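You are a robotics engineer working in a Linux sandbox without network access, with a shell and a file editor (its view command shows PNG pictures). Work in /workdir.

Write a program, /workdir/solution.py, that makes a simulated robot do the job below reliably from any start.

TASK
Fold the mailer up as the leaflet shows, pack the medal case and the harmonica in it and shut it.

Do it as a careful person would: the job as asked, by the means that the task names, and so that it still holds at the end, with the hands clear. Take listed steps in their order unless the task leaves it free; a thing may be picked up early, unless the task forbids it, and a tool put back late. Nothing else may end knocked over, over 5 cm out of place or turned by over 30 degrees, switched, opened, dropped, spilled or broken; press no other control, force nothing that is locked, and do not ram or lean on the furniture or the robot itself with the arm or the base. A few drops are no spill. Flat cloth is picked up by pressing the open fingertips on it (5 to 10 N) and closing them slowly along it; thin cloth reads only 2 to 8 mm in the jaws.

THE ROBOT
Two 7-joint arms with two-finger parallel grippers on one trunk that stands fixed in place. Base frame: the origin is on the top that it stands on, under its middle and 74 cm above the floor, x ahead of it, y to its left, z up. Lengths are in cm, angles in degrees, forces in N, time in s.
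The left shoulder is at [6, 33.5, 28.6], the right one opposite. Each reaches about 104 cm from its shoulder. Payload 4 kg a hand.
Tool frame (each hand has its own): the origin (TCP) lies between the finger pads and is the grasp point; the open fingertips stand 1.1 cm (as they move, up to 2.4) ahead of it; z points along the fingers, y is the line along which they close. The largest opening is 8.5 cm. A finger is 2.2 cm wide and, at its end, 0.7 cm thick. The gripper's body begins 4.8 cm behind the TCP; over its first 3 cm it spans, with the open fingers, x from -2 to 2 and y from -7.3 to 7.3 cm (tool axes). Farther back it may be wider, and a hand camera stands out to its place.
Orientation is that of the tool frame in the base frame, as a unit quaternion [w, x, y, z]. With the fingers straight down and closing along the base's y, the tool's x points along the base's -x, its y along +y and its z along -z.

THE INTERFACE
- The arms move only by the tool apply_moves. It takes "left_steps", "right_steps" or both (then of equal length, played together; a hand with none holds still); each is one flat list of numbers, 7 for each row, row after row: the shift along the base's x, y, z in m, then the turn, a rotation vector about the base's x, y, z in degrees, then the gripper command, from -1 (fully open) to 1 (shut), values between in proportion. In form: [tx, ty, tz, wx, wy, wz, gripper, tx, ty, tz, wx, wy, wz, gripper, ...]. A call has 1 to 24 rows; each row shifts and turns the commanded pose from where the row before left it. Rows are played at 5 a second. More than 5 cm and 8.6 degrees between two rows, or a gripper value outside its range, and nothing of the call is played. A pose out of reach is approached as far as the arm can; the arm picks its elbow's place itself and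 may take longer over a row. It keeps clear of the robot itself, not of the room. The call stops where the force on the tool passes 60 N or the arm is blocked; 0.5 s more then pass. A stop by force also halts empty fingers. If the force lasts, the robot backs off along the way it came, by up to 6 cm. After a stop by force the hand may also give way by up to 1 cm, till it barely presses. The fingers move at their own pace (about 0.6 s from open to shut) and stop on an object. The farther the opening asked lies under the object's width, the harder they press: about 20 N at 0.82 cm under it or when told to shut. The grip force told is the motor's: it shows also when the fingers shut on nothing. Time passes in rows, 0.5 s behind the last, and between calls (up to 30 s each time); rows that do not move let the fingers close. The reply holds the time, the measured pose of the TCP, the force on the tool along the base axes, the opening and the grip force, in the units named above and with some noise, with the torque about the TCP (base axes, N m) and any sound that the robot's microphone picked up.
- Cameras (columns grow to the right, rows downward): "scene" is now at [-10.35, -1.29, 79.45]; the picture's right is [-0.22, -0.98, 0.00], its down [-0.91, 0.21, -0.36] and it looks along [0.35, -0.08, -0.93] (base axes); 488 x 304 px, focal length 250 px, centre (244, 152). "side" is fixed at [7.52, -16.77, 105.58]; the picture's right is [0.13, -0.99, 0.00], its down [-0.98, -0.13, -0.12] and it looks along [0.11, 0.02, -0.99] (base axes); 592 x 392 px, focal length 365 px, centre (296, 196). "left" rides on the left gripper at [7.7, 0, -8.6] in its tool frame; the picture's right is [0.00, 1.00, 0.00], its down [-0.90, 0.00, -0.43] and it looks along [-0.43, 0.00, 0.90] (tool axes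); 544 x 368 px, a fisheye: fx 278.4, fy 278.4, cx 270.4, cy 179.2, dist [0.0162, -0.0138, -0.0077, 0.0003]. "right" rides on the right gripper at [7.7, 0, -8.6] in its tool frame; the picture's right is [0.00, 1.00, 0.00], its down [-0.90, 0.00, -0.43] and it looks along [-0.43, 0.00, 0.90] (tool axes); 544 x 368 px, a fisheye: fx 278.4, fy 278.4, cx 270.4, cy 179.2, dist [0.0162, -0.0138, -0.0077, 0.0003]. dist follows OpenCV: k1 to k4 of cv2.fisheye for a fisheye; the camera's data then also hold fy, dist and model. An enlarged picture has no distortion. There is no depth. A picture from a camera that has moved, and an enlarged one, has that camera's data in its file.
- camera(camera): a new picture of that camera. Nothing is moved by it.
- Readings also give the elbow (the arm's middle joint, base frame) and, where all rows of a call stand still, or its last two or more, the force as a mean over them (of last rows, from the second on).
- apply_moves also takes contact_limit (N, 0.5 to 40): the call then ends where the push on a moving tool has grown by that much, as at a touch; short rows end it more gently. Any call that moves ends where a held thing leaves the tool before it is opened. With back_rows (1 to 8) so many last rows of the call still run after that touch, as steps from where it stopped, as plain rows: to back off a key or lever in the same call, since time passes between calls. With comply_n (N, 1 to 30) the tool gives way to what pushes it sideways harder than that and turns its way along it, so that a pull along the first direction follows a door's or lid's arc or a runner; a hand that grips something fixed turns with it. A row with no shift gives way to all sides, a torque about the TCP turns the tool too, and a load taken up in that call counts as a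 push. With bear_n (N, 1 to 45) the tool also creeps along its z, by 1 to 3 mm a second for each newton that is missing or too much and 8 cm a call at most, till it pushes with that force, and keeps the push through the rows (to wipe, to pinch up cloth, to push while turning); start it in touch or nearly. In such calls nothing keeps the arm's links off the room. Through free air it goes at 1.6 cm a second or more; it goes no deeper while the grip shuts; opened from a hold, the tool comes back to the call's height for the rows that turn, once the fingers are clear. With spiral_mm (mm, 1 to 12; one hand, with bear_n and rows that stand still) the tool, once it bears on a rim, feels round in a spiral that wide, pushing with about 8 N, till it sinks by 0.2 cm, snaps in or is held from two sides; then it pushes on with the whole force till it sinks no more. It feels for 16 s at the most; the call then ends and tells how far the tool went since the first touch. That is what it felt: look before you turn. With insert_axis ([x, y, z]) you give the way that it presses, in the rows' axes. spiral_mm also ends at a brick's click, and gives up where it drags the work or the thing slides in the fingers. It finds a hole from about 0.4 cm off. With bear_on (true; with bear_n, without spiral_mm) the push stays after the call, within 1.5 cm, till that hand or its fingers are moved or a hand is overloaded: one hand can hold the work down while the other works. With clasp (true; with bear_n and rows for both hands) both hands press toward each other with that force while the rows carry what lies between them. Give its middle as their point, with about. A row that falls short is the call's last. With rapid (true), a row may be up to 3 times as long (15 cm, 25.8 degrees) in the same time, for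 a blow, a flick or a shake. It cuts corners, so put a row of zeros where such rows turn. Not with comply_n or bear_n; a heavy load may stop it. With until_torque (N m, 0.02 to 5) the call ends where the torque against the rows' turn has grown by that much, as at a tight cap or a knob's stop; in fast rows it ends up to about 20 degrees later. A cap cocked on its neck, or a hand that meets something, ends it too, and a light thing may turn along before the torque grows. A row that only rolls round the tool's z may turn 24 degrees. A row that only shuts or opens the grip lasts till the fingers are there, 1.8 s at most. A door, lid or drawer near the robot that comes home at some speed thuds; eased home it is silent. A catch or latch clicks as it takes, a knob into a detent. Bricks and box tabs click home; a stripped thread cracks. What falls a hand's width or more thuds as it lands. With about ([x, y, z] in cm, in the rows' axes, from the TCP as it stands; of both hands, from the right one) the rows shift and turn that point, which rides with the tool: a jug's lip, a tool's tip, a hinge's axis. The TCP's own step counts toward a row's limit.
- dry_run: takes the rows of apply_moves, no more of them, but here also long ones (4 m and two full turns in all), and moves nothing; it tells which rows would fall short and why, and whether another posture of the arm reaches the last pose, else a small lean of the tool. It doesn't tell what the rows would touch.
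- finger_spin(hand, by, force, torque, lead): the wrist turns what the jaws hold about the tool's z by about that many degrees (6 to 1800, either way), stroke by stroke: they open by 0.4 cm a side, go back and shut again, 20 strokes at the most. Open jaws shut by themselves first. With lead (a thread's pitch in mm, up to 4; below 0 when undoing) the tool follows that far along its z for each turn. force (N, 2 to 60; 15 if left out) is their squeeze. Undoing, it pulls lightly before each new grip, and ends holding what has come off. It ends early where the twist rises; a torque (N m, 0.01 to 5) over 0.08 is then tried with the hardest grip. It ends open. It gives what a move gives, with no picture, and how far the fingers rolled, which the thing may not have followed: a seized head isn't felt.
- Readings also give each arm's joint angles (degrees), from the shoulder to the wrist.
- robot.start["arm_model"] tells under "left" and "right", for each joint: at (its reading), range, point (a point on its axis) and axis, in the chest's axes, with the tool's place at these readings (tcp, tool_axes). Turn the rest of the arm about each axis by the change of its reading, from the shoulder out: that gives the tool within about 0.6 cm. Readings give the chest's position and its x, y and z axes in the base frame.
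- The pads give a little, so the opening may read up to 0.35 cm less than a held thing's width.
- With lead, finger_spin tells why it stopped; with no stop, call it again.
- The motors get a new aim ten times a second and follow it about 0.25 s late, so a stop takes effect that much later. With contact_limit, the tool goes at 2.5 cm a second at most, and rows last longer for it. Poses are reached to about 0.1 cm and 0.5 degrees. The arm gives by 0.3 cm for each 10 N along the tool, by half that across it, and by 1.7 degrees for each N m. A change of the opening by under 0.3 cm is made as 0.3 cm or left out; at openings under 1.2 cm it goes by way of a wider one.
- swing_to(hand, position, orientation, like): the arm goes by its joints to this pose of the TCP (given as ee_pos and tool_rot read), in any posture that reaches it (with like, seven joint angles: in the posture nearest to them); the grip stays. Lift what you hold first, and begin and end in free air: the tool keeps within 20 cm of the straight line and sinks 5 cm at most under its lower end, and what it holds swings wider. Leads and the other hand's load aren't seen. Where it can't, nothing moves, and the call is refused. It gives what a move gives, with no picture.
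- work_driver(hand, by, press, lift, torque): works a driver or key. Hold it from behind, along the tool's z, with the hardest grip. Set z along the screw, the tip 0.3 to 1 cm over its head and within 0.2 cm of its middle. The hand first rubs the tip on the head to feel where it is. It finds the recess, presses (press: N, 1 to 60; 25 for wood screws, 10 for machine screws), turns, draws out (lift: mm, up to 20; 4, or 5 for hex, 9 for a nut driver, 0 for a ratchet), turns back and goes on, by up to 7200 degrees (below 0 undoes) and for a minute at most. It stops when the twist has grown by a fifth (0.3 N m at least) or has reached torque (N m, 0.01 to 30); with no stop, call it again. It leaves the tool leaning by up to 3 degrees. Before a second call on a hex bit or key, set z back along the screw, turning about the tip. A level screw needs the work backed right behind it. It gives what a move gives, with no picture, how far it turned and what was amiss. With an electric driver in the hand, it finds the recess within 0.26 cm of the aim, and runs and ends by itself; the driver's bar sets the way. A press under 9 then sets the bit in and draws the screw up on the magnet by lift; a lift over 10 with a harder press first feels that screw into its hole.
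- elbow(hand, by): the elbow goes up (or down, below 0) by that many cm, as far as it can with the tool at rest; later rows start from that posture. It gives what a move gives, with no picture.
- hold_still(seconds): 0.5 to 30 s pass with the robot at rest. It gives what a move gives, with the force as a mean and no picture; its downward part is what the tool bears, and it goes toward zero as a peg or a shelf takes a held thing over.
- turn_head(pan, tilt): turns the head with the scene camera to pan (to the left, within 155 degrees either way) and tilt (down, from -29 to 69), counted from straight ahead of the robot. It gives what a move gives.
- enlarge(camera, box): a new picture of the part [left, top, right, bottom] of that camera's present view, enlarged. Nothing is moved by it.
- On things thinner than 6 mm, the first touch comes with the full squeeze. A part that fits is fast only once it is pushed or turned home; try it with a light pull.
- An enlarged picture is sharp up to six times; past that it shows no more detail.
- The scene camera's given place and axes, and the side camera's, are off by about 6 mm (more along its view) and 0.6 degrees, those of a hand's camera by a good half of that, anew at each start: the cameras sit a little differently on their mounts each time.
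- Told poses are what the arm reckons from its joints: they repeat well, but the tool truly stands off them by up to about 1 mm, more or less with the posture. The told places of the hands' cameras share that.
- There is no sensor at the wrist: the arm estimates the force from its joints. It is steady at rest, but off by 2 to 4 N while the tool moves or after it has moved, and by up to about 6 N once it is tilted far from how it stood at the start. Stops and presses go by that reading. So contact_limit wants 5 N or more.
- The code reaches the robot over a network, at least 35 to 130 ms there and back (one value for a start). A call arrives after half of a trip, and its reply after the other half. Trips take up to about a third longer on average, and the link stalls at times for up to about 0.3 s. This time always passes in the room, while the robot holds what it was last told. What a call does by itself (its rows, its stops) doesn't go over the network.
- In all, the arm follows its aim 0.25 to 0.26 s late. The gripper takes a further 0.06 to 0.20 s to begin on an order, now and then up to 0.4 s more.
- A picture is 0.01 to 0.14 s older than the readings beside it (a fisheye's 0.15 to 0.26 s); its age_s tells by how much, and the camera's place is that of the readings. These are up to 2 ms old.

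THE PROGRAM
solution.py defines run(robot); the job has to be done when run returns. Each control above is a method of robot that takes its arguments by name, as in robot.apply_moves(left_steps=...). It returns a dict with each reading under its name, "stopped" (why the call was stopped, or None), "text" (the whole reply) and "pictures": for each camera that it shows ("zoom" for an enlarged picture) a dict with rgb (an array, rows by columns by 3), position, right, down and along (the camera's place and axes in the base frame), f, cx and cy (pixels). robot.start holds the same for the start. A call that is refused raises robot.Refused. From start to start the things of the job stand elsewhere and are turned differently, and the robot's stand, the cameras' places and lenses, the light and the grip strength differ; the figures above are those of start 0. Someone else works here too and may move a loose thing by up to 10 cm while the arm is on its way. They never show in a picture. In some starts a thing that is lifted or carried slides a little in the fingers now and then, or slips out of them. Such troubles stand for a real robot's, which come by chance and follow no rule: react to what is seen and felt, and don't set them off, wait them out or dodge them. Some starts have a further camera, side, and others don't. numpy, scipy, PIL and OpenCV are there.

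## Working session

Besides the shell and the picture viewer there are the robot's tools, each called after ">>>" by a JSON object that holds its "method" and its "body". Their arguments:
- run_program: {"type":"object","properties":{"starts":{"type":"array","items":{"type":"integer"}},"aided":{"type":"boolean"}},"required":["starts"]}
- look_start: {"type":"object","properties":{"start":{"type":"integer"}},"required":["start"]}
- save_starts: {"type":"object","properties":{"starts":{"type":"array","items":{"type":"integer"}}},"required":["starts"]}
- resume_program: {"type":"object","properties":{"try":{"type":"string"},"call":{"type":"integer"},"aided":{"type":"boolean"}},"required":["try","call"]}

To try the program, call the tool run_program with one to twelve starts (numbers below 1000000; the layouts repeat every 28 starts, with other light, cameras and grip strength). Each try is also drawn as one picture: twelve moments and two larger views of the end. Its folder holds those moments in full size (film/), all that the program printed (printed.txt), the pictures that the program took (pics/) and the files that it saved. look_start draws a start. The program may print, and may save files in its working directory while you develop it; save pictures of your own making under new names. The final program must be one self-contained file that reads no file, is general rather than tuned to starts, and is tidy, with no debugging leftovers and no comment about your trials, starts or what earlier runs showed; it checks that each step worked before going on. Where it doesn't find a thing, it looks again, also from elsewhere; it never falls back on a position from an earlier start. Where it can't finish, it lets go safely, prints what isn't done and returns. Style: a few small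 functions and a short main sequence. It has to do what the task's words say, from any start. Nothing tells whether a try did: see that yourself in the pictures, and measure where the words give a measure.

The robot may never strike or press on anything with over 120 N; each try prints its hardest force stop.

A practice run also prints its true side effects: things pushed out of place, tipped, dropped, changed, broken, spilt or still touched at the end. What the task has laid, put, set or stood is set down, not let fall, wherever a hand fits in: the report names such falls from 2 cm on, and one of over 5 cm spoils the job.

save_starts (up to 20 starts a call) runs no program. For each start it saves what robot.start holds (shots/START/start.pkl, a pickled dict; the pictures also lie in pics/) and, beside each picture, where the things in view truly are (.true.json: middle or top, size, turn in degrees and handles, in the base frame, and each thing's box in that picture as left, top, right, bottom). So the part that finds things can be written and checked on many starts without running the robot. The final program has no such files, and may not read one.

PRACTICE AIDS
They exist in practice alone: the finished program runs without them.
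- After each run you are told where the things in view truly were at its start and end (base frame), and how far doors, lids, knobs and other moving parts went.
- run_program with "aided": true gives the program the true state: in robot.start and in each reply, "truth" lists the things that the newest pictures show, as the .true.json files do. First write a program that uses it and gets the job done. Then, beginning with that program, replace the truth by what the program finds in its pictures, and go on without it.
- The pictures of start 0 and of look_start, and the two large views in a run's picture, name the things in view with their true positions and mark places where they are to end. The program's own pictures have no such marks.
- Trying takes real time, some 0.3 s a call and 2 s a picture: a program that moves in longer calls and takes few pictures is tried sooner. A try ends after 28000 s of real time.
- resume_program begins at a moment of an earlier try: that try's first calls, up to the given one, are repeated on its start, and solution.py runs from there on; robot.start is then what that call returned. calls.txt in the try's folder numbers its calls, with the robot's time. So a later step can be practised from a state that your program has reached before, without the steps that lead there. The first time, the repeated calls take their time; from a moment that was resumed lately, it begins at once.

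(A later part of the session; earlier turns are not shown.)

```bash
cd /workdir && cat dev/model.py dev/see.py
```

```text
def mirrored(half):
    return [*half, *[(u, -v) for u, v in half[::-1]]]


def blank():
    """Each panel's parent, crease (a point on it and the way that the panel lies from it) and outline, all laid flat."""
    panels = {
        "floor": (None, (0, 0), (1, 0), mirrored([(-5.65, 9.33), (5.65, 9.33)])),
        "front": ("floor", (-5.65, 0), (-1, 0), mirrored([(-5.65, 9), (-11.92, 9)])),
        "back": ("floor", (5.65, 0), (1, 0), mirrored([(5.65, 9), (11.93, 9)])),
        "lid": ("back", (11.93, 0), (1, 0), mirrored([(11.93, 8.3), (22.89, 8.3)])),
        "tuck": ("lid", (22.89, 0), (1, 0), mirrored([(22.89, 7.7), (26.8, 7.5), (27.95, 6.95), (28.5, 5.7)])),
    }
    ear = [(6, 9), (6, 14.1), (10.2, 14.1), (11.6, 11.7), (11.6, 9)]
    sides = {
        "front ear": ("front", 9, [(-u, v) for u, v in ear]),
        "back ear": ("back", 9, ear),
        "outer": ("floor", 9.33, [(-5.65, 9.33), (-5.65, 15.63), (5.65, 15.63), (5.65, 9.33)]),
        "top": ("outer", 15.63, [(-5.5, 15.63), (-5.5, 16.31), (5.5, 16.31), (5.5, 15.63)]),
        "inner": ("top", 16.31, [(-5.35, 16.31), (-4.95, 22.3), (4.95, 22.3), (5.35, 16.31)]),
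        "wing": ("lid", 8.2, [(12, 8.2), (12.7, 10.1), (14.2, 11.8), (16.8, 13.45), (20.2, 13.45), (22.1, 8.2)]),
    }
    for side, sign in SIDE.items():
        for name, (parent, crease, outline) in sides.items():
            parent = parent if parent in panels else f"{side} {parent}"
            panels[f"{side} {name}"] = parent, (0, sign * crease), (0, sign), [(u, sign * v) for u, v in outline]
    return panels


PANELS = blank()
RIMS = {"front": [1], **{f"{side} {end} ear": [2, 3] for side in SIDE for end in ("front", "back")}}


def folded(box, angles):
    """The corners and the normal of every panel in the base frame, with the creases at these angles."""
    placed, panels = {None: (spin(box.yaw), box.at(0, 0, CARD / 2))}, {}
    for name, (parent, point, way, outline) in PANELS.items():
        turn = turned_by(*angles.get(name, 0) * vec(way[1], -way[0], 0))
        rot, place = placed[parent]
        rot, place = placed[name] = rot @ turn, place + rot @ (vec(*point, 0) - turn @ vec(*point, 0))
        panels[name] = np.array(outline) @ rot[:, :2].T + place, rot[:, 2]
    return panels


def mailer_balls(state):
    """Small balls along the edges of the mailer's panels and across them."""
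    balls = []
    for corners, _ in folded(frame_of(state), state).values():
        if corners[:, 2].max() > 1:
            balls += [ball for a, b in itertools.combinations(corners, 2) for ball in chain(a, b, 0.3, int(np.linalg.norm(a - b) / 2.5) + 2)]
    return balls


AXES = "right", "down", "along"


def project(picture, points):
    """The columns and rows of these points in a plain or a fisheye picture."""
    x, y, z = ((points - picture["position"]) @ picture[axis] for axis in AXES)
    aslant = np.hypot(x, y) + 1e-9
    angle = np.minimum(np.arctan2(aslant, z), 1.5)
    if picture.get("model") == "fisheye":
        spread = angle * np.polyval([*picture["dist"][::-1], 1], angle ** 2) / aslant
    else:
        spread = np.tan(angle) / aslant
    columns = picture["cx"] - 0.5 + picture["f"] * spread * x
    rows = picture["cy"] - 0.5 + picture.get("fy", picture["f"]) * spread * y
    return columns.astype(np.float32), rows.astype(np.float32)


def shadow(camera, points):
    """Where the camera sees these points against the table."""
    return camera[:2] + (points[:, :2] - camera[:2]) / np.maximum(1 - points[:, 2:] / camera[2], 0.3)


def ramp(value, low, high):
    return np.clip((value - low) / (high - low), 0, 1).astype(np.float32)


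class Plan:
    """A picture redrawn as it falls on the table's plane, with its colours told against the table's own."""

    def __init__(self, picture, xs, ys, cell):
        self.camera, self.corner, self.cell = picture["position"], vec(xs[0], ys[0]), cell
        self.x, self.y = np.meshgrid(np.arange(*xs, cell), np.arange(*ys, cell), indexing="ij")
        points = np.dstack([self.x, self.y, 0 * self.x])
        rgb = cv2.remap(picture["rgb"], *project(picture, points), cv2.INTER_LINEAR)
        rays = (points - self.camera) / np.linalg.norm(points - self.camera, axis=2, keepdims=True)
        self.seen = rgb.max(axis=2) > 0
        for *middle, radius in picture["robot"]:
            way = middle - self.camera
            if way @ way > (radius + 3.5) ** 2:
                self.seen &= rays @ way < np.sqrt(way @ way - (radius + 0.6) ** 2)
        r, g, b = np.log(rgb + 4.0).transpose(2, 0, 1)
        self.grain = self.blur(abs(g - self.blur(g, 2.5)), 2.5)
        tone, lit = np.dstack([r - g, b - g, g]), self.seen & (g > 4) & (self.x < 36)
        lit[0, 0] = True
        smooth = tone[lit & (self.grain <= np.median(self.grain[lit]))]
        table = np.percentile(smooth, 15, axis=0, method="lower")
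        for _ in range(3):
            table = np.percentile(smooth[abs(smooth[:, 1] - table[1]) < 0.04], 50, axis=0, method="lower")
        self.red, self.blue, self.light = (tone - table).transpose(2, 0, 1)

    def blur(self, values, width):
        return cv2.blur(values * 1.0, [int(width / self.cell) | 1] * 2)

    def tidy(self, values, how, width=1.0):
        return cv2.morphologyEx(values, how, np.ones([int(width / self.cell) | 1] * 2))

    def table(self):
        """The smooth stretches of the table's colour that reach to the robot's foot."""
        plain = self.seen & (self.grain < 0.035) & (np.hypot(self.blur(self.red, 1.5), self.blur(self.blue, 1.5)) < 0.06)
        parts, _ = ndimage.label(self.tidy(plain * 1.0, cv2.MORPH_OPEN, 2))
        return (parts > 0) & np.isin(parts, parts[(abs(self.x - 7) < 11) & (abs(self.y) < 40)])

    def card(self):
        """The votes for blue faces, light or dark, and those for cut edges, which show as thin lines of less blue."""
        blueness = self.blue - self.red
        amount, sure = np.exp(self.light) * (np.exp(self.blue) - np.exp(self.red)), blueness > 0.6
        share = ramp(amount * self.blur(sure, 1) / (self.blur(amount * sure, 1) + 1e-6), 0.1, 0.9)
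        lines = self.tidy(blueness, cv2.MORPH_BLACKHAT)
        faces = self.votes(np.maximum(share, self.blur(sure, 1) > 0.99))
        return np.dstack([faces, self.seen * (2 * ramp(lines, 0.1, 0.5) - 0.2)]).astype(np.float32)

    def item(self, name):
        """The votes for the case's dark red, or for the harmonica's metal and its wooden comb."""
        reddish, warm = ramp(self.red, 0.08, 0.3), ramp(self.blue, -0.03, -0.15)
        if name == "medal case":
            share = reddish * (1 - warm) * ramp(self.red, 0.85, 0.65)
        else:
            metal = np.maximum(ramp(self.blue, 0.03, 0.1), ramp(self.light, -0.9, -1.2)) * ramp(self.blue - self.red, 0.6, 0.4) * (1 - reddish)
            share = np.maximum(self.tidy(metal, cv2.MORPH_OPEN), reddish * warm * ramp(self.light, -0.2, -0.4))
        return self.votes(self.tidy(share, cv2.MORPH_CLOSE))[..., None]

    def votes(self, share):
        """1 for, -1 against, and next to nothing where the place is hidden."""
        return np.where(self.seen, 2 * share - 1, -0.02).astype(np.float32)

    def paint(self, shapes):
        """A mask of these convex shapes, where the camera sees them."""
        mask = np.zeros(self.x.shape, np.uint8)
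        for corners in shapes:
            sixteenths = np.round(16 * (shadow(self.camera, corners) - self.corner)[:, ::-1] / self.cell).astype(np.int32)
            cv2.fillConvexPoly(mask, cv2.convexHull(sixteenths), 250, cv2.LINE_AA, 4)
        return cv2.erode(mask, None) / np.float32(250)


def frame_of(state):
    return Frame(state["x"], state["y"], wrap(state["yaw"]))


def mailer_mask(plan, state):
    """Where the mailer's blue faces should be seen, and where the cut edges of what stands up."""
    box, faces, rims = frame_of(state), [], []
    for name, (corners, normal) in folded(box, state).items():
        corners = box.at(0, 0) + (corners - box.at(0, 0)) * state["size"]
        half = normal * np.sign(normal @ (plan.camera - corners[0])) * CARD / 2
        faces.append(corners + half)
        if name in RIMS and abs(normal[2]) < 0.7 and state.get(name.split()[0] + " outer", 0) < 45 and state.get("lid", 0) < 45:
            rims += [np.vstack([corners[i:i + 2] + 1.3 * half, corners[i:i + 2] - 1.3 * half]) for i in RIMS[name]]
    return np.dstack([plan.paint(faces), plan.paint(rims)])


def search(plan, votes, mask_of, state, yaws):
    """The best of all places in the plan at these turns, with its score."""
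    best = -np.inf, state
    for yaw in yaws:
        mask = mask_of(plan, {**state, "yaw": yaw})
        left, top, width, height = cv2.boundingRect(mask.any(axis=2).astype(np.uint8))
        room = cv2.copyMakeBorder(votes, *[20] * 4, cv2.BORDER_CONSTANT, value=0)
        _, score, _, (column, row) = cv2.minMaxLoc(cv2.matchTemplate(room, mask[top:top + height, left:left + width], cv2.TM_CCORR))
        if score > best[0]:
            best = score, {**state, "x": state["x"] + (row - 20 - top) * plan.cell, "y": state["y"] + (column - 20 - left) * plan.cell, "yaw": yaw}
    return best


def climb(score, state, steps):
    """Change one value after the other, in ever smaller steps, while the score grows."""
    best = score(state)
    for size in (1, 0.5, 0.25, 0.12, 0.06):
        for _ in range(8):
            before = best
            for name, sign in itertools.product(steps, (1, -1)):
                trial = {**state, name: state[name] + sign * size * steps[name]}
                if (value := score(trial)) > best:
                    best, state = value, trial
            if best == before:
                break
    return state


def window(camera, state, margin, creases=()):
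    """The bounds in x and in y within which the camera sees the mailer, whatever the angles of these creases."""
    states = [state] + [{**state, name: angle} for name in creases for angle in np.linspace(*creases[name], 3)]
    spots = shadow(camera, np.vstack([corners for s in states for corners, _ in folded(frame_of(s), s).values()]))
    return np.column_stack([spots.min(axis=0) - margin, spots.max(axis=0) + margin])


def fit_mailer(picture, state, spread, creases=(), size=False):
    """The mailer's place, and each crease's angle within its range, that explain the picture best; and how well they do."""
    rough = Plan(picture, *window(picture["position"], state, 22), 0.5)
    for turns in np.arange(-spread, spread + 1, 3), (-3, -1.5, 0, 1.5, 3):
        _, state = search(rough, rough.card() * np.float32((1, 0)), mailer_mask, state, np.add(turns, state["yaw"]))
    plan = Plan(picture, *window(picture["position"], state, 4, creases), 0.1)
    votes, steps = plan.card(), {"x": 0.6, "y": 0.6, "yaw": 2, **({"size": 0.01} if size else {})}

    def score(trial):
        return np.vdot(votes, mailer_mask(plan, trial))

    for _ in range(2):
        state = climb(score, state, steps)
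        for name in creases:
            state = max(({**state, name: angle} for angle in np.arange(*creases[name], 3)), key=score)
    state = climb(score, state, {**steps, **dict.fromkeys(creases, 3)})
    mask = mailer_mask(plan, state)[..., 0] * plan.seen
    return state, np.vdot(votes[..., 0], mask) / (mask.sum() + 1)


def item_mask(plan, state):
    """The item's outline counts for it, and a band round it against it."""
    def block(margin):
        length, width, height = SIZE[state["name"]]
        corners = itertools.product((-length / 2 - margin, length / 2 + margin), (-width / 2 - margin, width / 2 + margin), (0.2, height - 0.2))
        return plan.paint([np.array([frame_of(state).at(u, v, z + state["z"]) for u, v, z in corners])])

    inside, band = block(-0.1), block(1.6) - block(-0.1)
    return (inside / (inside.sum() + 1) - band / (band.sum() + 1))[..., None] / 2


def fit_item(picture, name, xs, ys, z=0.0):
    """The best place for the item within these bounds, and a score that is 1 for a plain sight of it."""
    rough, state = Plan(picture, xs, ys, 0.4), {"name": name, "x": np.mean(xs), "y": np.mean(ys), "z": z}
    _, state = search(rough, rough.item(name), item_mask, state, range(0, 180, 10))
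    plan = Plan(picture, state["x"] + vec(-14, 14), state["y"] + vec(-14, 14), 0.12)
    votes = plan.item(name)

    def score(trial):
        return np.vdot(votes, item_mask(plan, trial))

    state = climb(score, state, {"x": 1, "y": 1, "yaw": 8})
    mask = item_mask(plan, state)
    return frame_of(state), 2 * min(np.vdot(votes, mask.clip(0, 1)), np.vdot(votes, mask.clip(-1, 0)))
```

```bash
cd /workdir && cat dev/eye.py dev/items.py dev/h.py
```

```text
def hiding(arms):
    """Balls over all of the robot that can stand in a camera's way."""
    bases = [ball for hand in SIDE for ball in chain(shoulder(hand) * (1, 1, 0), shoulder(hand), 4.7)]
    return arms.balls("left") + arms.balls("right") + bases + chain((0, 0, 0), (0, 0, 11), 4.7) + chain((2.5, 0, 15), (-13, 0, 62), 3.1)


def camera_error(picture, seen, box):
    """How far the camera stands off its told place (in its own axes) and is turned, if the mailer seen so lies at box."""
    turn = wrap(box.yaw - seen["yaw"])
    place = box.at(0, 0) + spin(turn) @ (picture["position"] - frame_of(seen).at(0, 0)) / seen["size"]
    return vec(*[(place - picture["position"]) @ picture[axis] for axis in AXES], turn)


class Eye:
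    """Keeps what the cameras have shown of the table, the mailer and the two items."""

    def __init__(self, arms):
        self.arms, self.errors, self.places, self.stands = arms, {}, {}, []
        self.mailer = {"x": 15.0, "y": 0.0, "yaw": 0.0, "size": 1.0}

    def picture(self, camera, bounds=None):
        """A new picture, enlarged on these bounds if any, with the camera's error taken out as far as it is known."""
        if camera in SIDE:
            self.arms.wait(0.5)
        if bounds is None:
            picture = self.arms.call("camera", camera=camera)["pictures"][camera]
        else:
            spots = np.column_stack(project(self.wide, np.array(list(itertools.product(*bounds, [0])))))
            box = np.clip([spots.min(axis=0), spots.max(axis=0)], 0, self.wide["rgb"].shape[1::-1]).astype(int)
            picture = self.arms.call("enlarge", camera=camera, box=box.ravel().tolist())["pictures"]["zoom"]
        *offset, turn = self.errors.get(camera, (0, 0, 0, 0))
        place = picture["position"] + sum(by * picture[axis] for by, axis in zip(offset, AXES))
        return {**picture, **{axis: spin(turn) @ picture[axis] for axis in AXES}, "position": place, "robot": hiding(self.arms)}

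    def look_round(self):
        """Pictures by the head, and by each hand both ways from beside its arm's base."""
        pictures = [self.picture("scene")]
        for camera, hand in itertools.product((160, -20), SIDE):
            self.arms.glide(hand, aside(hand, camera))
            pictures.append(self.picture(hand))
        return pictures

    def survey(self):
        self.arms.call("turn_head", pan=0, tilt=69)
        pictures = self.look_round()
        self.wide = pictures[0]
        self.mailer, _ = fit_mailer(self.wide, self.mailer, 180)
        plans = [Plan(picture, (-40, 70), (-80, 80), 0.5) for picture in pictures]
        self.map, table = plans[0], np.any([plan.table() for plan in plans], axis=0)
        self.bare = ndimage.distance_transform_edt(table) * self.map.cell
        free = table | (mailer_mask(self.map, self.mailer)[..., 0] > 0.5) | ~np.any([plan.seen for plan in plans], axis=0)
        self.arms.room = self.free_room(free, table, 1)
        self.free_room(free, table, -1)
        for name in SIZE:
            self.find(name, pictures)
        return self.box()

    def free_room(self, free, table, way):
        """How far the table is free ahead (1) or behind (-1). Where it goes on beyond that, things stand on it."""
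        lane, ahead = abs(self.map.y[0] + 12) < 28, way * (self.map.x - 8)
        blocked = ndimage.binary_opening(~free, np.ones((int(14 / self.map.cell), 1))) & (ahead > 0)
        room = np.median(np.where(blocked, ahead, ahead.max()).min(axis=0)[lane]) + 1
        if (table & (ahead > room + 5)).sum() * self.map.cell ** 2 > 50:
            self.stands += [ball for z in range(2, 27, 3) for ball in chain((8 + way * (room + 1), -70, z), (8 + way * (room + 1), 50, z), 1, 41)]
        return 8 + way * room

    def is_bare(self, place, radius):
        return self.bare[tuple(((place.at(0, 0)[:2] - self.map.corner) / self.map.cell).astype(int))] > radius

    def expect(self, state):
        self.mailer.update(state)
        self.arms.scenery = self.stands + mailer_balls(self.mailer)

    def box(self, guess=None, creases=None, camera="scene"):
        """Look at the mailer, and measure the walls that stand and these creases, each within its range."""
        self.mailer.update({"x": guess.x, "y": guess.y, "yaw": guess.yaw} if guess else {})
        creases = {**{name: self.mailer[name] + vec(-9, 10) for name in ("front", "back") if self.mailer.get(name, 0) > 25}, **(creases or {})}
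        for attempt in tries("the mailer is not seen", 5):
            before, close = frame_of(self.mailer), camera == "scene" and attempt != 2
            picture = self.picture(camera, window(self.wide["position"], self.mailer, 4, creases) if close else None)
            state, match = fit_mailer(picture, self.mailer, 180 if attempt == 2 else 30, creases)
            if match > 0.45:
                self.expect(state)
                if frame_of(state).near(before, 2.5, 6):
                    return frame_of(state)

    def angle(self, crease, low=-15, high=120):
        self.box(creases={crease: (low, high)})
        return self.mailer[crease]

    def calibrate(self):
        """Each hand looks at the flat blank from two opposite rolls, whose errors cancel; that sets all cameras right."""
        for _ in tries("the mailer does not lie still"):
            before, views = self.box(), []
            for hand in SIDE:
                tip = vec(max(before.x, 20), np.clip(before.y, -10, 10), 18)
                for turn in (90 * SIDE[hand], -90 * SIDE[hand]):
                    self.arms.reach(hand, (tip, aim(bearing(hand, tip) + turn), 0), 18)
                    views.append((hand, self.picture(hand)))
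                self.arms.rest(hand, 18)
            views.append(("scene", self.picture("scene", window(self.wide["position"], self.mailer, 4))))
            fits = [fit_mailer(picture, self.mailer, 6, size=True)[0] for _, picture in views]
            if frame_of(fits[-1]).near(before, 0.6, 1.5):
                break
        middles = [p["position"] + (frame_of(s).at(0, 0) - p["position"]) / s["size"] for (_, p), s in zip(views[:-1], fits)]
        box = Frame(*np.mean(middles, axis=0)[:2], before.yaw + np.mean([wrap(s["yaw"] - before.yaw) for s in fits]))
        for camera in ("scene", *SIDE):
            self.errors[camera] = np.mean([camera_error(p, s, box) for (name, p), s in zip(views, fits) if name == camera], axis=0)
        return self.box(box)

    def find(self, name, pictures=None):
        """Search the whole table for the item, and once more with new pictures if it is not seen."""
        for _ in tries(f"the {name} is not seen", 2):
            place, match = max((fit_item(p, name, (-12, 44), (-76, 76)) for p in pictures or self.look_round()), key=lambda fit: fit[1])
            if match > 0.28:
                self.places[name] = place
                return place
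            pictures = None

    def sees(self, name, camera, place, reach=16, z=0.0):
        """Whether that camera shows the item about that place; if so, its place is noted."""
        bounds = place.x + vec(-reach, reach), place.y + vec(-reach, reach)
        found, match = fit_item(self.picture(camera, bounds if camera == "scene" else None), name, *bounds, z)
        if match > 0.15:
            self.places[name] = found
        return match > 0.15


GRIP_HEIGHT = {"medal case": 0.3, "harmonica": 0.6}
PACKING_GRIPS = {"medal case": [(0, lean) for lean in (12, 16, 8, 20)], "harmonica": [(0, lean) for lean in range(-12, 29, 4)]}
ANY_GRIP = [(skew, lean) for skew in (0, -12, 12, -24, 24) for lean in range(-48, 37, 4)]
SQUEEZE = -1.3


def grip_pose(item, place, lean, spare=3.0, lift=0.0):
    """Across the item, with the camera toward the place's u and the hand leaning that way."""
    return place.pose(0, 0, GRIP_HEIGHT[item] + abs(polar(1.1, lean)[1]) + lift, 0, lean, gap=SIZE[item][1] + spare)


def room_for(hand, pose, obstacles):
    """The hand's clearance there and a little higher; below 0 if the arm cannot take the pose."""
    if not easy(hand, *pose[:2]) or stretch(hand, *raised(pose, 15)[:2]) > 69 or abs(roll(hand, pose)) > 150:
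        return -1
    return min(clearance(hand, raised(pose, by), obstacles) for by in (0, 4))


def grips(item, place, ways, obstacles, least=0.7):
    """Hand, place turned the way that its camera is to look, and lean, of all grips that fit; the best first."""
    merits = {}
    for hand, turn, (skew, lean) in itertools.product(SIDE, (0, 180), ways):
        turned = place.beyond(0, 0, turn + skew)
        room = room_for(hand, grip_pose(item, turned, lean), obstacles[hand])
        if room > least:
            merits[hand, turned, lean] = min(room, 3) - abs(lean) / 40 - abs(skew) / 12 - abs(place.y - 33 * SIDE[hand]) / 200
    return sorted(merits, key=merits.get, reverse=True)


def pick_up(arms, eye, item, hand, place, lean):
    """Whether the item has been lifted; it may lie elsewhere by now, or be missed."""
    before = eye.places[item]
    if not arms.reach(hand, grip_pose(item, place, lean, lift=4), 9) or not eye.sees(item, hand, before):
        return False
    found = eye.places[item]
    turn = wrap(2 * (found.yaw - before.yaw)) / 2
    place = Frame(found.x, found.y, place.yaw + turn)
    if not found.near(before, 3.5) or abs(turn) > 20 or room_for(hand, grip_pose(item, place, lean), arms.obstacles(hand)) < 0:
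        return False
    arms.go(hand, *[grip_pose(item, place, lean, lift=z) for z in (4, 2.5)], step=2)
    if arms.go(hand, grip_pose(item, place, lean), step=0.5, contact_limit=12):
        arms.go(hand, *[grip_pose(item, place, lean, SQUEEZE)] * 4, step=0.3, go_on=True)
    arms.go(hand, arms.pose(hand, 3 * UP), step=1)
    return arms.laden(hand)


def bring(arms, hand, pose, height):
    """Whether the item is still in the hand when that has got to the pose."""
    for _ in tries("the hand cannot get there with its load"):
        arrived = arms.reach(hand, pose, height)
        arms.wait(0.5)
        if arrived or not arms.laden(hand):
            return arms.laden(hand)


def set_down(arms, hand, item, place, lean, height=0.0, spare=1.6):
    arms.go(hand, grip_pose(item, place, lean, SQUEEZE, height + 2), step=1)
    arms.go(hand, grip_pose(item, place, lean, SQUEEZE, height - 0.1), step=0.3, contact_limit=7)
    arms.go(hand, *[arms.pose(hand, gap=SIZE[item][1] + spare)] * 4)


def in_the_way(place, turned, margin=0):
    """Whether the blank will sweep over the place; it needs more room where it has to be turned round."""
    return -36 - margin < place.y < 33 + margin or turned and place.y > 0 and np.hypot(place.x - 22, place.y) < 42 + margin


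def parking_plan(eye, item, turned, obstacles):
    """A grip, and a bare spot out of the way where that grip can leave the item so that it is easy to pack later."""
    place, other = eye.places[item], next(eye.places[name] for name in SIZE if name != item)
    spots = [Frame(x, y, 0) for x in range(4, 29, 2) for y in range(-66, 67, 2)]
    spots = [p for p in spots if eye.is_bare(p, 6.5) and not in_the_way(p, turned, 2.5) and not p.near(other, 14)]
    spots.sort(key=lambda p: np.hypot(p.x - 24, p.y) + abs(p.y - place.y) / 2)
    for hand, way, lean in grips(item, place, ANY_GRIP, obstacles):
        for spot in (p.beyond(0, 0, yaw) for p in spots for yaw in range(0, 360, 30)):
            if room_for(hand, grip_pose(item, spot, lean), obstacles[hand]) > 1.5 and grips(item, spot, PACKING_GRIPS[item], obstacles, 2)[2:]:
                return (hand, way, lean), spot
    raise Trouble(f"there is no way to put the {item} aside")


def packing_grip(arms, eye, item, turned=False):
    """Put the item aside, if need be, till it lies out of the way and fit to be packed; the grip for that."""
    for _ in tries(f"the {item} is not put aside", 6):
        obstacles = {hand: arms.obstacles(hand) for hand in SIDE}
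        fitting = grips(item, eye.places[item], PACKING_GRIPS[item], obstacles)
        if fitting and not in_the_way(eye.places[item], turned):
            return fitting[0]
        (hand, way, lean), spot = parking_plan(eye, item, turned, obstacles)
        if pick_up(arms, eye, item, hand, way, lean) and bring(arms, hand, grip_pose(item, spot, lean, SQUEEZE, 3), 4):
            set_down(arms, hand, item, spot, lean)
            arms.go(hand, grip_pose(item, spot, lean, lift=4), step=1)
            eye.places[item] = spot
        seen = eye.sees(item, hand, eye.places[item])
        arms.rest(hand, 9)
        if not seen:
            eye.find(item)


def packed_place(item, hand, box, lean):
    """Place, lean, height and spare opening: the case on the floor, and the harmonica across it, as no hand fits beside it."""
    if item == "medal case":
        return box.beyond(0.3, 0, 180), 12, CARD, 1.6
    return box.beyond(-1.9, 0, -90 * SIDE[hand]), lean, CARD + SIZE["medal case"][2], 0.9


def put_in(arms, eye, item):
    for _ in tries(f"the {item} is not packed", 5):
        hand, way, lean = packing_grip(arms, eye, item)
        box = eye.box()
        place, tilt, height, spare = packed_place(item, hand, box, lean)
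        front, above = by_the_front(box, grip_pose(item, place, tilt, SQUEEZE), 0)
        if pick_up(arms, eye, item, hand, way, lean) and bring(arms, hand, front, 9):
            arms.go(hand, above, step=2.5)
            arms.snap('above'); eye.sees(item, hand, place, 9, 7.3)
            set_down(arms, hand, item, place, tilt, height, spare)
            arms.snap('set down')
            leave(arms, hand, box, 0)
        else:
            arms.rest(hand, 9)
        if not eye.sees(item, "scene", eye.box(), 12, height):
            eye.find(item)
        if eye.places[item].near(box, 6):
            return

import pickle,sys,traceback
PATHS=open('paths.pkl','wb')
def short(n): return ''.join(w[0] if w not in ('lid','left') else {'lid':'D','left':'L'}[w] for w in n.split()[1:]).upper()
LOG=open('log.txt','w'); REC=open('rec.pkl','wb')
def log(*a):
    print(*[np.round(x,1) if isinstance(x,(np.ndarray,float)) else x for x in a],file=LOG); LOG.flush()
class Dev(Arms):
    quiet=False; strict=True; last=[]
    def __init__(s,robot):
        super().__init__(robot); s.T={}; s.n=0; s.rec=[]; s.take(robot.start)
    def take(s,r):
        s.seen={t['name']:t for t in r.get('truth') or []} or getattr(s,'seen',{})
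        s.T.update(s.seen)
    def call(s,name,**k):
        s.n+=1; r=super().call(name,**k); s.take(r)
        if name in('apply_moves','swing_to','hold_still'):
            extra=[l for l in r['text'].split('\n') if l.strip() and not l.startswith(('t:','left_','right_','chest','head pan','stops so far')) and 'joints allow' not in l]
            hs=[h for h in SIDE if h+'_steps' in k or k.get('hand')==h]
            s.last=hs or s.last
            if (extra or not s.quiet or any(abs(s.swivel(h))>85 for h in hs)) and not(len(extra)==1 and 'held thing' in extra[0]): log(f"#{s.n} t={r['t']:.0f}",*[f"{h[0]}{np.round(s.pose(h,gap=r[h+'_finger_gap'])[0],1).tolist()} F{[round(x) for x in r[h+'_wrist_force']]} g{r[h+'_finger_gap']:.1f} j{','.join(str(round(x)) for x in r[h+'_joint angles'])} sw{s.swivel(h):.0f} e{','.join(str(round(x)) for x in r[h+'_elbow'])}" for h in hs],*[e.replace('out of reach, approached as far as the arm can','OOR').replace('the force on the tool changed by as much as was asked; the commanded pose now lies on the row','touch')[:120] for e in extra])
        return r
    def move(s,paths,**k):
        for h,ps in paths.items():
            m=min(stretch(h,p[0],p[1]) for p in ps)
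            if m<25: log('  ! stretch',h,m)
        pickle.dump((s.n,paths,{h:s.pose(h) for h in SIDE},getattr(s,'st',{}),k,[f.name for f in traceback.extract_stack()[-7:-1]]),PATHS); PATHS.flush()
        ok=super().move(paths,**k)
        if not ok and s.strict and 'held thing' not in str(s.now['stopped']) and 'contact_limit' not in k: s.snap('ABORT'); raise SystemExit
        return ok
    def keep(s,tag,**k):
        r=s.call('enlarge' if 'box' in k else 'camera',**k)
        s.rec.append(dict(n=s.n,tag=tag,T=dict(s.T),seen=list(s.seen),pics=r.get('pictures'),now={k:v for k,v in s.now.items() if k not in('pictures','truth')}))
        pickle.dump(s.rec[-1],REC); REC.flush(); return r
    def snap(s,tag='',cam='scene'):
        if not(s.rec and s.rec[-1]['n']==s.n): s.keep('snap '+tag,camera=cam)
        m=s.T.get('mailer'); st={short(n):round(t['now']) for n,t in sorted(s.T.items()) if 'now' in t and n.startswith('mailer')}
        st['box']=m and (*m['centre'][:2],wrap(m['yaw']+90),m['tilt'])
        for n in('medal case','harmonica'):
            if n in s.T: st[n[:4]]=(*s.T[n]['centre'],s.T[n]['yaw'],s.T[n]['tilt'])
        old=getattr(s,'st',{}); s.st=st
        log(f"#{s.n} t{s.now['t']:.0f}",tag,' '.join(f'{k}={v}'.replace(' ','') for k,v in st.items() if old.get(k,0)!=v),*[f"{h[0]}F{[round(x) for x in s.now[h+'_wrist_force']]}g{s.now[h+'_finger_gap']:.1f}".replace(' ','') for h in s.last if max(map(abs,s.now[h+'_wrist_force']))>3 or s.now[h+'_gripper_force']>5 and s.now[h+'_finger_gap']>.1])
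    def swivel(s,h):
        p,R=s.tcp(h); e=p-30.95*R[:,2]-shoulder(h); e/=np.linalg.norm(e); up=UP-e*e[2]; up/=np.linalg.norm(up); d=vec(*s.now[h+'_elbow'])-shoulder(h)
        return SIDE[h]*np.degrees(np.arctan2(d@np.cross(up,e),d@up))
    def box(s):
        m=s.T['mailer']; return Frame(*m['centre'][:2],wrap(m['yaw']+90))
```

```bash
cd /workdir && cat dev/steps.py dev/lid.py
```

```text
def blend(a, b, count=12):
    return [Frame(a.x + k * (b.x - a.x), a.y + k * (b.y - a.y), a.yaw + k * wrap(b.yaw - a.yaw), a.side) for k in np.linspace(0, 1, count)]


def by_finger(pose, other_toward):
    """The pose that puts one finger's tip, not the middle, at the place; the other finger lies toward that point."""
    tip, rot, gap = pose
    return tip + np.sign(rot[:, 1] @ (other_toward - tip)) * gap / 2 * rot[:, 1], rot, gap


def drag(arms, hand, spot, shift):
    """Press the open fingertips on the card and slide it over the table; it follows only in part."""
    pose = Frame(*spot[:2], 0).of(hand).pose(0, 0, CARD, -90, gap=OPEN)
    arms.hold(hand, pose, 12, 22)
    tip, rot, gap = arms.pose(hand)
    arms.go(hand, (tip + np.append(shift, 0), rot, gap), step=1.2, bear_n=22)
    arms.lift(hand)
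    arms.rest(hand)


def hold_flap(arms, hand, box):
    pose = box.of(hand).pose(0, 19, CARD, 90, gap=OPEN)
    if not easy(hand, *pose[:2]):
        pose = unfolded(hand, pose, box.yaw - 90 * SIDE[hand])
    arms.hold(hand, pose, 9, 38)


def hold_middle(arms, hand, box):
    arms.hold(hand, own_side(box).pose(2.5 if abs(box.yaw) > 90 else 1, -6.5, CARD, 30, gap=OPEN), 12, 38)


def let_go(arms, hand, box, height=12):
    arms.lift(hand)
    arms.rest(hand, height)


def behind_lid(box, deg, r, lag=0.0, v=0.0):
    out, up = polar(r, deg)
    return box.pose(HALF_U + out + 1.1, v, up - lag, 0)


def prise_lid(arms, box):
    """Stand the flat lid and back wall half up, so that the blank can go forward."""
    arms.reach("right", behind_lid(box, 0, LONG + 1, v=4), 12)
    way = [behind_lid(box, a, LONG - np.interp(a, (20, 45), (1.3, 0.4)), np.interp(a, (20, 45), (0, 1.8)), 4) for a in (0, 0, 0, 0, 0.3, 0.6, 1, 1.5, *range(2, 105, 2))]
    arms.go("right", *way[:14], step=0.6, go_on=True)
    arms.snap('lid10')
    arms.go("right", *way[14:28], step=0.6, go_on=True)
    arms.snap('lid40')
    arms.go("right", *way[28:], step=1.6, go_on=True)
    arms.snap('lid104')
    arms.wait(8)
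    arms.go("right", *way[:34:-2], raised(way[34], 8), step=3.5, go_on=True)
    arms.rest("right", 24)


def own_side(box):
    """The box's frame with v toward the right of the table."""
    return Frame(box.x, box.y, box.yaw, -1 if abs(box.yaw) < 90 else 1)


def handle_pose(f, gap=0.0):
    return f.pose(-HALF_U, 5.5, 2.9, -90, gap=gap)


def at_front_wall(f, deg, r, lag=0.0, lean=-6.0, gap=4.0):
    """The outer pad's tip on the front wall, which stands at deg, so far from its crease."""
    out, up = polar(r, deg)
    return by_finger(f.pose(-HALF_U - out, 5.5, up - lag, -90, lean, gap=gap), f.at(20, 0))


def lift_front_wall(arms, f):
    """Drag the flat front wall's edge up with one pad, catch it with the pad's face, and end pinching it upright."""
    arms.reach("right", at_front_wall(f, 0, WALL + 0.8), 10)
    arms.go("right", *[at_front_wall(f, a, WALL - 1.1) for a in (0, 0, 0, 0, 1, 2, 4, 6, *range(9, 40, 3))], step=0.6, go_on=True)
    arms.snap('fw39')
    arms.go("right", *[at_front_wall(f, a, WALL + 0.8, lag) for a, lag in ((39, 0), (28, 0), (17, 1.4))], step=1, go_on=True)
    arms.snap('fw17')
    push = [at_front_wall(f, a, WALL - np.interp(a, (20, 60), (0.4, 0)), np.interp(a, (50, 88), (1.3, 3.37)), np.interp(a, (30, 70), (-6, 0)),
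                          np.interp(a, (50, 88), (4, 2))) for a in (17, 20, *range(23, 89, 5))]
    arms.go("right", *push, handle_pose(f, 0.3), *[handle_pose(f)] * 3, step=0.6, go_on=True)
    arms.snap('pinched')


def carry(arms, hand, grip, *stations):
    frames = [f for a, b in zip(stations, stations[1:]) for f in blend(a, b)]
    return arms.insist(hand, *map(grip, frames), step=1.5, turn=5, go_on=False)


def let_go_of_front_wall(arms, f):
    way = [at_front_wall(f, a, r, lean=0, gap=gap) for a, r, gap in ((86, 2.9, 1.5), (60, 3.3, 5), (24, 7, 5))]
    arms.insist("right", *way, step=1.5, go_on=False)
    arms.rest("right")


def crease_front_wall(arms, box):
    """Fold the front wall far past upright, so that it stays up when it springs back."""
    f = box.beyond(0, -4)
    way = [at_front_wall(f, a, r, lean=0) for a, r in ((18, 7.2), (28, 4.6), (60, 4.2), (86, 5.1), (105, 5.2), (125, 5.2), (141, 5), (150, 5))]
    arms.reach("left", way[0], 10)
    arms.go("left", *way[1:], step=0.7, go_on=True)
    arms.wait(11)
    arms.snap('fw over')
    arms.go("left", *way[:2:-1], *[at_front_wall(f, 55, 5, lag, 0) for lag in (0, -6)], step=1.2, go_on=True)
    arms.snap('fw')
    arms.rest("left")


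def crease_back_wall(arms, box, start):
    """Take the lid over by its edge, and press the back wall far past upright from behind."""
    up = [behind_lid(box, a, LONG - 0.4, 1.8) for a in np.arange(start, 121, 4)]
    over = [behind_lid(box, *p) for p in ((122, 16), (122, 7.5), (135, 6.6), (146.5, 6))]
    arms.reach("left", behind_lid(box, start, LONG + 1.3, 1.8), 12 if start == 0 else 26)
    arms.go("left", *up, *over, step=1.6, go_on=True)
    arms.wait(11)
    arms.snap('bw over')
    arms.go("left", *over[::-1], *[behind_lid(box, a, LONG - 0.4, 1.8) for a in range(120, 69, -10)], behind_lid(box, 70, 29), step=2, go_on=True)
    arms.snap('bw')
    arms.rest("left", 27)


def by_the_front(box, pose, slant):
    """Two poses on the way down to this one that keep the hand off the upright lid."""
    return [(np.append(pose[0][:2], z) + box.at(-by, 0) - box.at(0, 0), *pose[1:]) for by, z in ((4.5, 9), (slant, 7.8))]


def enter(arms, hand, box, pose, slant=1.3):
    front, above = by_the_front(box, pose, slant)
    return arms.reach(hand, front, OVER_LID) and arms.go(hand, above, pose, step=2.5, go_on=True)


def leave(arms, hand, box, slant=1.3):
    arms.insist(hand, *by_the_front(box, arms.pose(hand), slant)[::-1], step=2.5, go_on=False)
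    arms.rest(hand, OVER_LID)


def hold_floor(arms, hand, box):
    enter(arms, hand, box, box.of(hand).pose(-2.3, 9.3, CARD + 0.5, 180, 5, gap=OPEN))
    arms.press(hand, 38)


EAR_WAY = [(-3.3, 16), (-3.3, 13.1), (-1.25, 13.1), (1, 12.9), (2.5, 11.5), (3.4, 9.6), (4, 7.7), (3.3, 6.0), (2.3, 5.4)]


def ear_pose(hand, box, end, inward, v, z=2.9):
    """A shut finger by the front (end -1) or back (end 1) ear; at the back the hand leans out, under the lid's wing."""
    f = box.of(hand)
    if end > 0:
        return unfolded(hand, f.pose(5.8 - inward, v, z, 180, 0, 58), box.yaw, int(np.interp(inward, (-2, 2), (-16, 0))))
    return unfolded(hand, f.pose(inward - 5.8, v + 0.6, z, 180), box.yaw, -3)


def fold_ear(arms, hand, box, end):
    """Fold the ear far in; then stroke its top edge inward, which sets its wall upright again."""
    way = [ear_pose(hand, box, end, *p) for p in EAR_WAY]
    arms.reach(hand, way[0], 13)
    arms.go(hand, *way[1:], step=1, go_on=True)
    arms.snap('ear155')
    arms.wait(8)
    arms.go(hand, *way[:4:-1], *[ear_pose(hand, box, end, *p) for p in ((3.4, 12), (3.4, 12, 8.5), (2.1, 8, 8.5))], step=1.5, go_on=True)
    low = 5.85 + 0.1 * end
    arms.go(hand, *[ear_pose(hand, box, end, d, 8, z) for d, z in [(2.1, low + 0.55)] * 2 + [(3.9, low)] * 2], step=0.5, go_on=True)
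    arms.go(hand, ear_pose(hand, box, end, 3.9, 8, 8.5), ear_pose(hand, box, end, 2.2, 16, 8.5), go_on=True)
    arms.snap('ear')
    arms.rest(hand)


def edge_pose(crease, length, deg, lag=0.0):
    """The outer pad at the edge of a flap that stands at deg; the crease's frame points out along the flat flap."""
    out, up = polar(length, deg)
    return by_finger(crease.pose(out, 0, up - lag, 90, 6, gap=4), crease.at(-20, 0))


def prise_inner_wall(arms, hand, box):
    """Drag the flat flap's edge up with the pad, let it spring back, and bend it farther with the pad's face."""
    crease = box.of(hand).beyond(0.6, 16.03, 90)
    arms.reach(hand, edge_pose(crease, WALL + 0.8, 0), 10)
    arms.go(hand, *[edge_pose(crease, WALL - 1.1, a) for a in (0, 0, 0, 0, 1, 2, 4, 6, *range(9, 52, 3))], step=0.6, go_on=True)
    arms.snap('p1')
    arms.go(hand, *[edge_pose(crease, WALL + 0.8, *p) for p in ((51, 0), (28, 0), (8, 0.8))], step=1, go_on=True)
    arms.go(hand, *[edge_pose(crease, WALL - 0.5, a, np.interp(a, (40, 65), (0.65, 1.6))) for a in (8, 8, 10, *range(15, 71, 5))], step=0.6, go_on=True)
    arms.snap('p3')
    arms.go(hand, *[edge_pose(crease, WALL + 0.8, a, 1.6) for a in (70, 50, 25)], step=1.5, go_on=True)
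    arms.snap('p4')
    arms.rest(hand)


def straddle(hand, box, inner, inner_z, outer, outer_z):
    """The two pads' tips at these distances from the box's middle and these heights."""
    lean, gap = azimuth((outer - inner, inner_z - outer_z)), np.hypot(outer - inner, inner_z - outer_z)
    return unfolded(hand, box.of(hand).pose(-0.3, (inner + outer) / 2, (inner_z + outer_z) / 2, 180, 0, lean, gap), box.yaw, -9)


SCOOP_WAY = [(23.5, 0.7, 10), (22.4, 0.7, 10), (21.4, 1.6, 14), (20.3, 3.1, 18), (17.6, 5.7, 12)]
RAISE_WAY = [(13.9, 7.9, 14.5, 7.9), (10.3, 8.7, 13, 8.7), (7.3, 8.3, 11.5, 8.3), (5.8, 8.2, 8.45, 7.6)]
CRUSH_WAY = [(5.7, 7.8, 8.45, 7.1), (5.6, 7.2, 8.2, 6.6), (5.4, 6.7, 7.9, 6.25), *[(5.2, 6.7, 7.7, 6.25)] * 3]
STRADDLE_WAY = [(5.8, 6.75, 8.35, 7.15), (5.8, 6.7, 13, 7.3), (5.8, 6.7, 13, 5.4), (5.6, 6.6, 9.6, 5.9), (7.9, 6.7, 9.6, 6.3), (7.9, 5.1, 9.6, 5.1)]
WIPE_WAY = [(7.4, 3.5, 9.6, 3.5), (6.9, 0.9, 9.7, 0.9), (8.1, 0.9, 9.6, 0.9)]
PINCH_WAY = [(8.62, 0.9, 9.38, 0.9), *[(9, 0.9, 9, 0.9)] * 4, (9, 0.5, 9, 0.5), *[(7.3, 0.8, 10.7, 0.8)] * 3, (7.3, 8, 10.7, 8)]


def roll_side(arms, hand, box):
    """Scoop the side up, crush its top creases, and wipe the inner wall down inside."""
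    scoop = [unfolded(hand, box.of(hand).pose(-0.3, v, z, 180, 0, lean), box.yaw, -9) for v, z, lean in SCOOP_WAY]
    arms.reach(hand, scoop[0], 5)
    arms.go(hand, *scoop[1:], *[straddle(hand, box, *p) for p in RAISE_WAY], step=1, go_on=True)
    arms.snap('up')
    for part in CRUSH_WAY, STRADDLE_WAY, WIPE_WAY:
        for p in part:
            arms.insist(hand, straddle(hand, box, *p), step=0.5)
        arms.snap('part')


def seat_tabs(arms, hand, box):
    """Pinch the double wall, which brings its tabs over their slots, and press on its top."""
    for p in PINCH_WAY:
        arms.insist(hand, straddle(hand, box, *p), step=0.5 if p[1] < 8 else 1.5)
    arms.snap('pinched')
    arms.go(hand, *[straddle(hand, box, 8.9, z, 8.9, z) for z in (8, 8, 8, 8, 6.9, 6.1, 6.1, 6.1, 8.5)], step=0.4, go_on=True)
    arms.snap('seated')


def side_grip(box, gap=0.0, z=0.9):
    return box.of("right").pose(-2.5, 9.0, z, 180, 4, gap=gap)


def take_wall(arms, hand, box):
    enter(arms, hand, box, side_grip(box, 3.4))
    arms.go(hand, *[side_grip(box)] * 4, go_on=True)


def let_go_of_wall(arms, hand, box):
    arms.lift(hand, 0.6)
    arms.insist(hand, *[side_grip(box, 3, 1.2)] * 3, go_on=False)
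    leave(arms, hand, box)


def on_lid(deg, along, ahead=0.0):
    """u and z of a point so far up the lid, which stands at deg, and so far in front of it."""
    cos, sin = polar(1, deg)
    return HALF_U + along * cos - ahead * sin, WALL + 0.15 + along * sin + ahead * cos


def wing_pose(f, lid, v, front, rear=-2.0):
    """The hand level from the side, its camera below and its pads so far in front of the lid."""
    u, z = on_lid(lid, 7.6, (front + rear) / 2)
    (du, dz), (cos, sin) = polar(1, lid), polar(1, 6)
    inward, along = f.at(0, -1) - f.at(0, 0), f.at(du, 0, dz) - f.at(0, 0)
    camera, fingers = sin * inward - cos * along, cos * inward + sin * along
    return f.at(u, v, z), np.column_stack([camera, np.cross(fingers, camera), fingers]), front - rear


WING_WAY = [(17, -2), (12, -2), (11.8, 0.8), (10.7, 2.9), (8.9, 3.7), (7, 3.6), (6.1, 2.8), (6.3, 1.2, -1.2)]


def half_level(f):
    return f.pose(3, 30, 20, 90, 0, 45)


def hem_pose(f, lid):
    return wing_pose(f, lid, 6.3, 0.15, 0.15)


def hem_wing(arms, hand, box, lid):
    """Fold the wing right over and pinch it flat to the lid, so that it springs back only to a little past square."""
    f = box.of(hand)
    arms.swing_aside(hand)
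    arms.glide(hand, half_level(f))
    arms.call("elbow", hand=hand, by=40)
    arms.glide(hand, raised(wing_pose(f, lid, 24, -2), 4))
    arms.go(hand, *[wing_pose(f, lid, *p) for p in WING_WAY], step=1)
    arms.insist(hand, *[hem_pose(f, lid)] * 4)
    arms.snap('hem')


def let_go_of_wing(arms, hand, box, lid):
    f = box.of(hand)
    arms.insist(hand, *[wing_pose(f, lid, 6.3, 1.1, -2.2)] * 3)
    arms.snap('opened')
    arms.insist(hand, wing_pose(f, lid, 14, 1.1, -2.2), step=1)
    arms.glide(hand, raised(wing_pose(f, lid, 24, 1.1, -2.2), 5), half_level(f), aside(hand))
    arms.snap('wing done')


def tuck_pose(box, lid, deg, r=3.6):
    """An upright finger's edge on the tuck, which is folded by deg."""
    u, z = on_lid(lid, LID + polar(r, deg)[0], polar(r, deg)[1])
    return box.pose(u - 1.25, 3, z, 0)


def shut_lid(arms, eye, box, lid):
    """The left hand steers the lid by its hem, while the right one folds the tuck, guides it in and keeps the lid down."""
    f = box.of("left")
    arms.insist("left", *[hem_pose(f, a) for a in np.linspace(lid, 145, 12)], step=1)
    arms.snap('145')
    eye.expect({"lid": 55})
    arms.reach("right", raised(tuck_pose(box, 145, 0, 3), 3), 22)
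    arms.go("right", *[tuck_pose(box, 145, a) for a in (0, 20, 40, 55, 70, 85, 95, 105, 115)], step=1, go_on=True)
    arms.snap('tuck')
    way = [(149, 116), (153, 114), (157, 107)]
    arms.move({"left": [hem_pose(f, a) for a, _ in way], "right": [tuck_pose(box, *p, 3) for p in way]}, step=0.5, go_on=True)
    arms.snap('in')
    u, z = on_lid(157, 9, -0.15)
    arms.go("right", *[box.pose(*p, 0) for p in ((-8, 3, 9), (-8, 1, 13), (u - 1.1, 0, 13), (u - 1.1, 0, z + 0.9))], step=2, go_on=True)
    arms.snap('on top')
    let_go_of_wing(arms, "left", box, 157)


def press_lid(arms, box):
    arms.go("right", box.pose(-3.8, 0, 6.2, 0), step=0.4)
    arms.wait(6)
    arms.go("right", box.pose(-3.8, 0, 12, 0), step=1)
    arms.rest("right")
```

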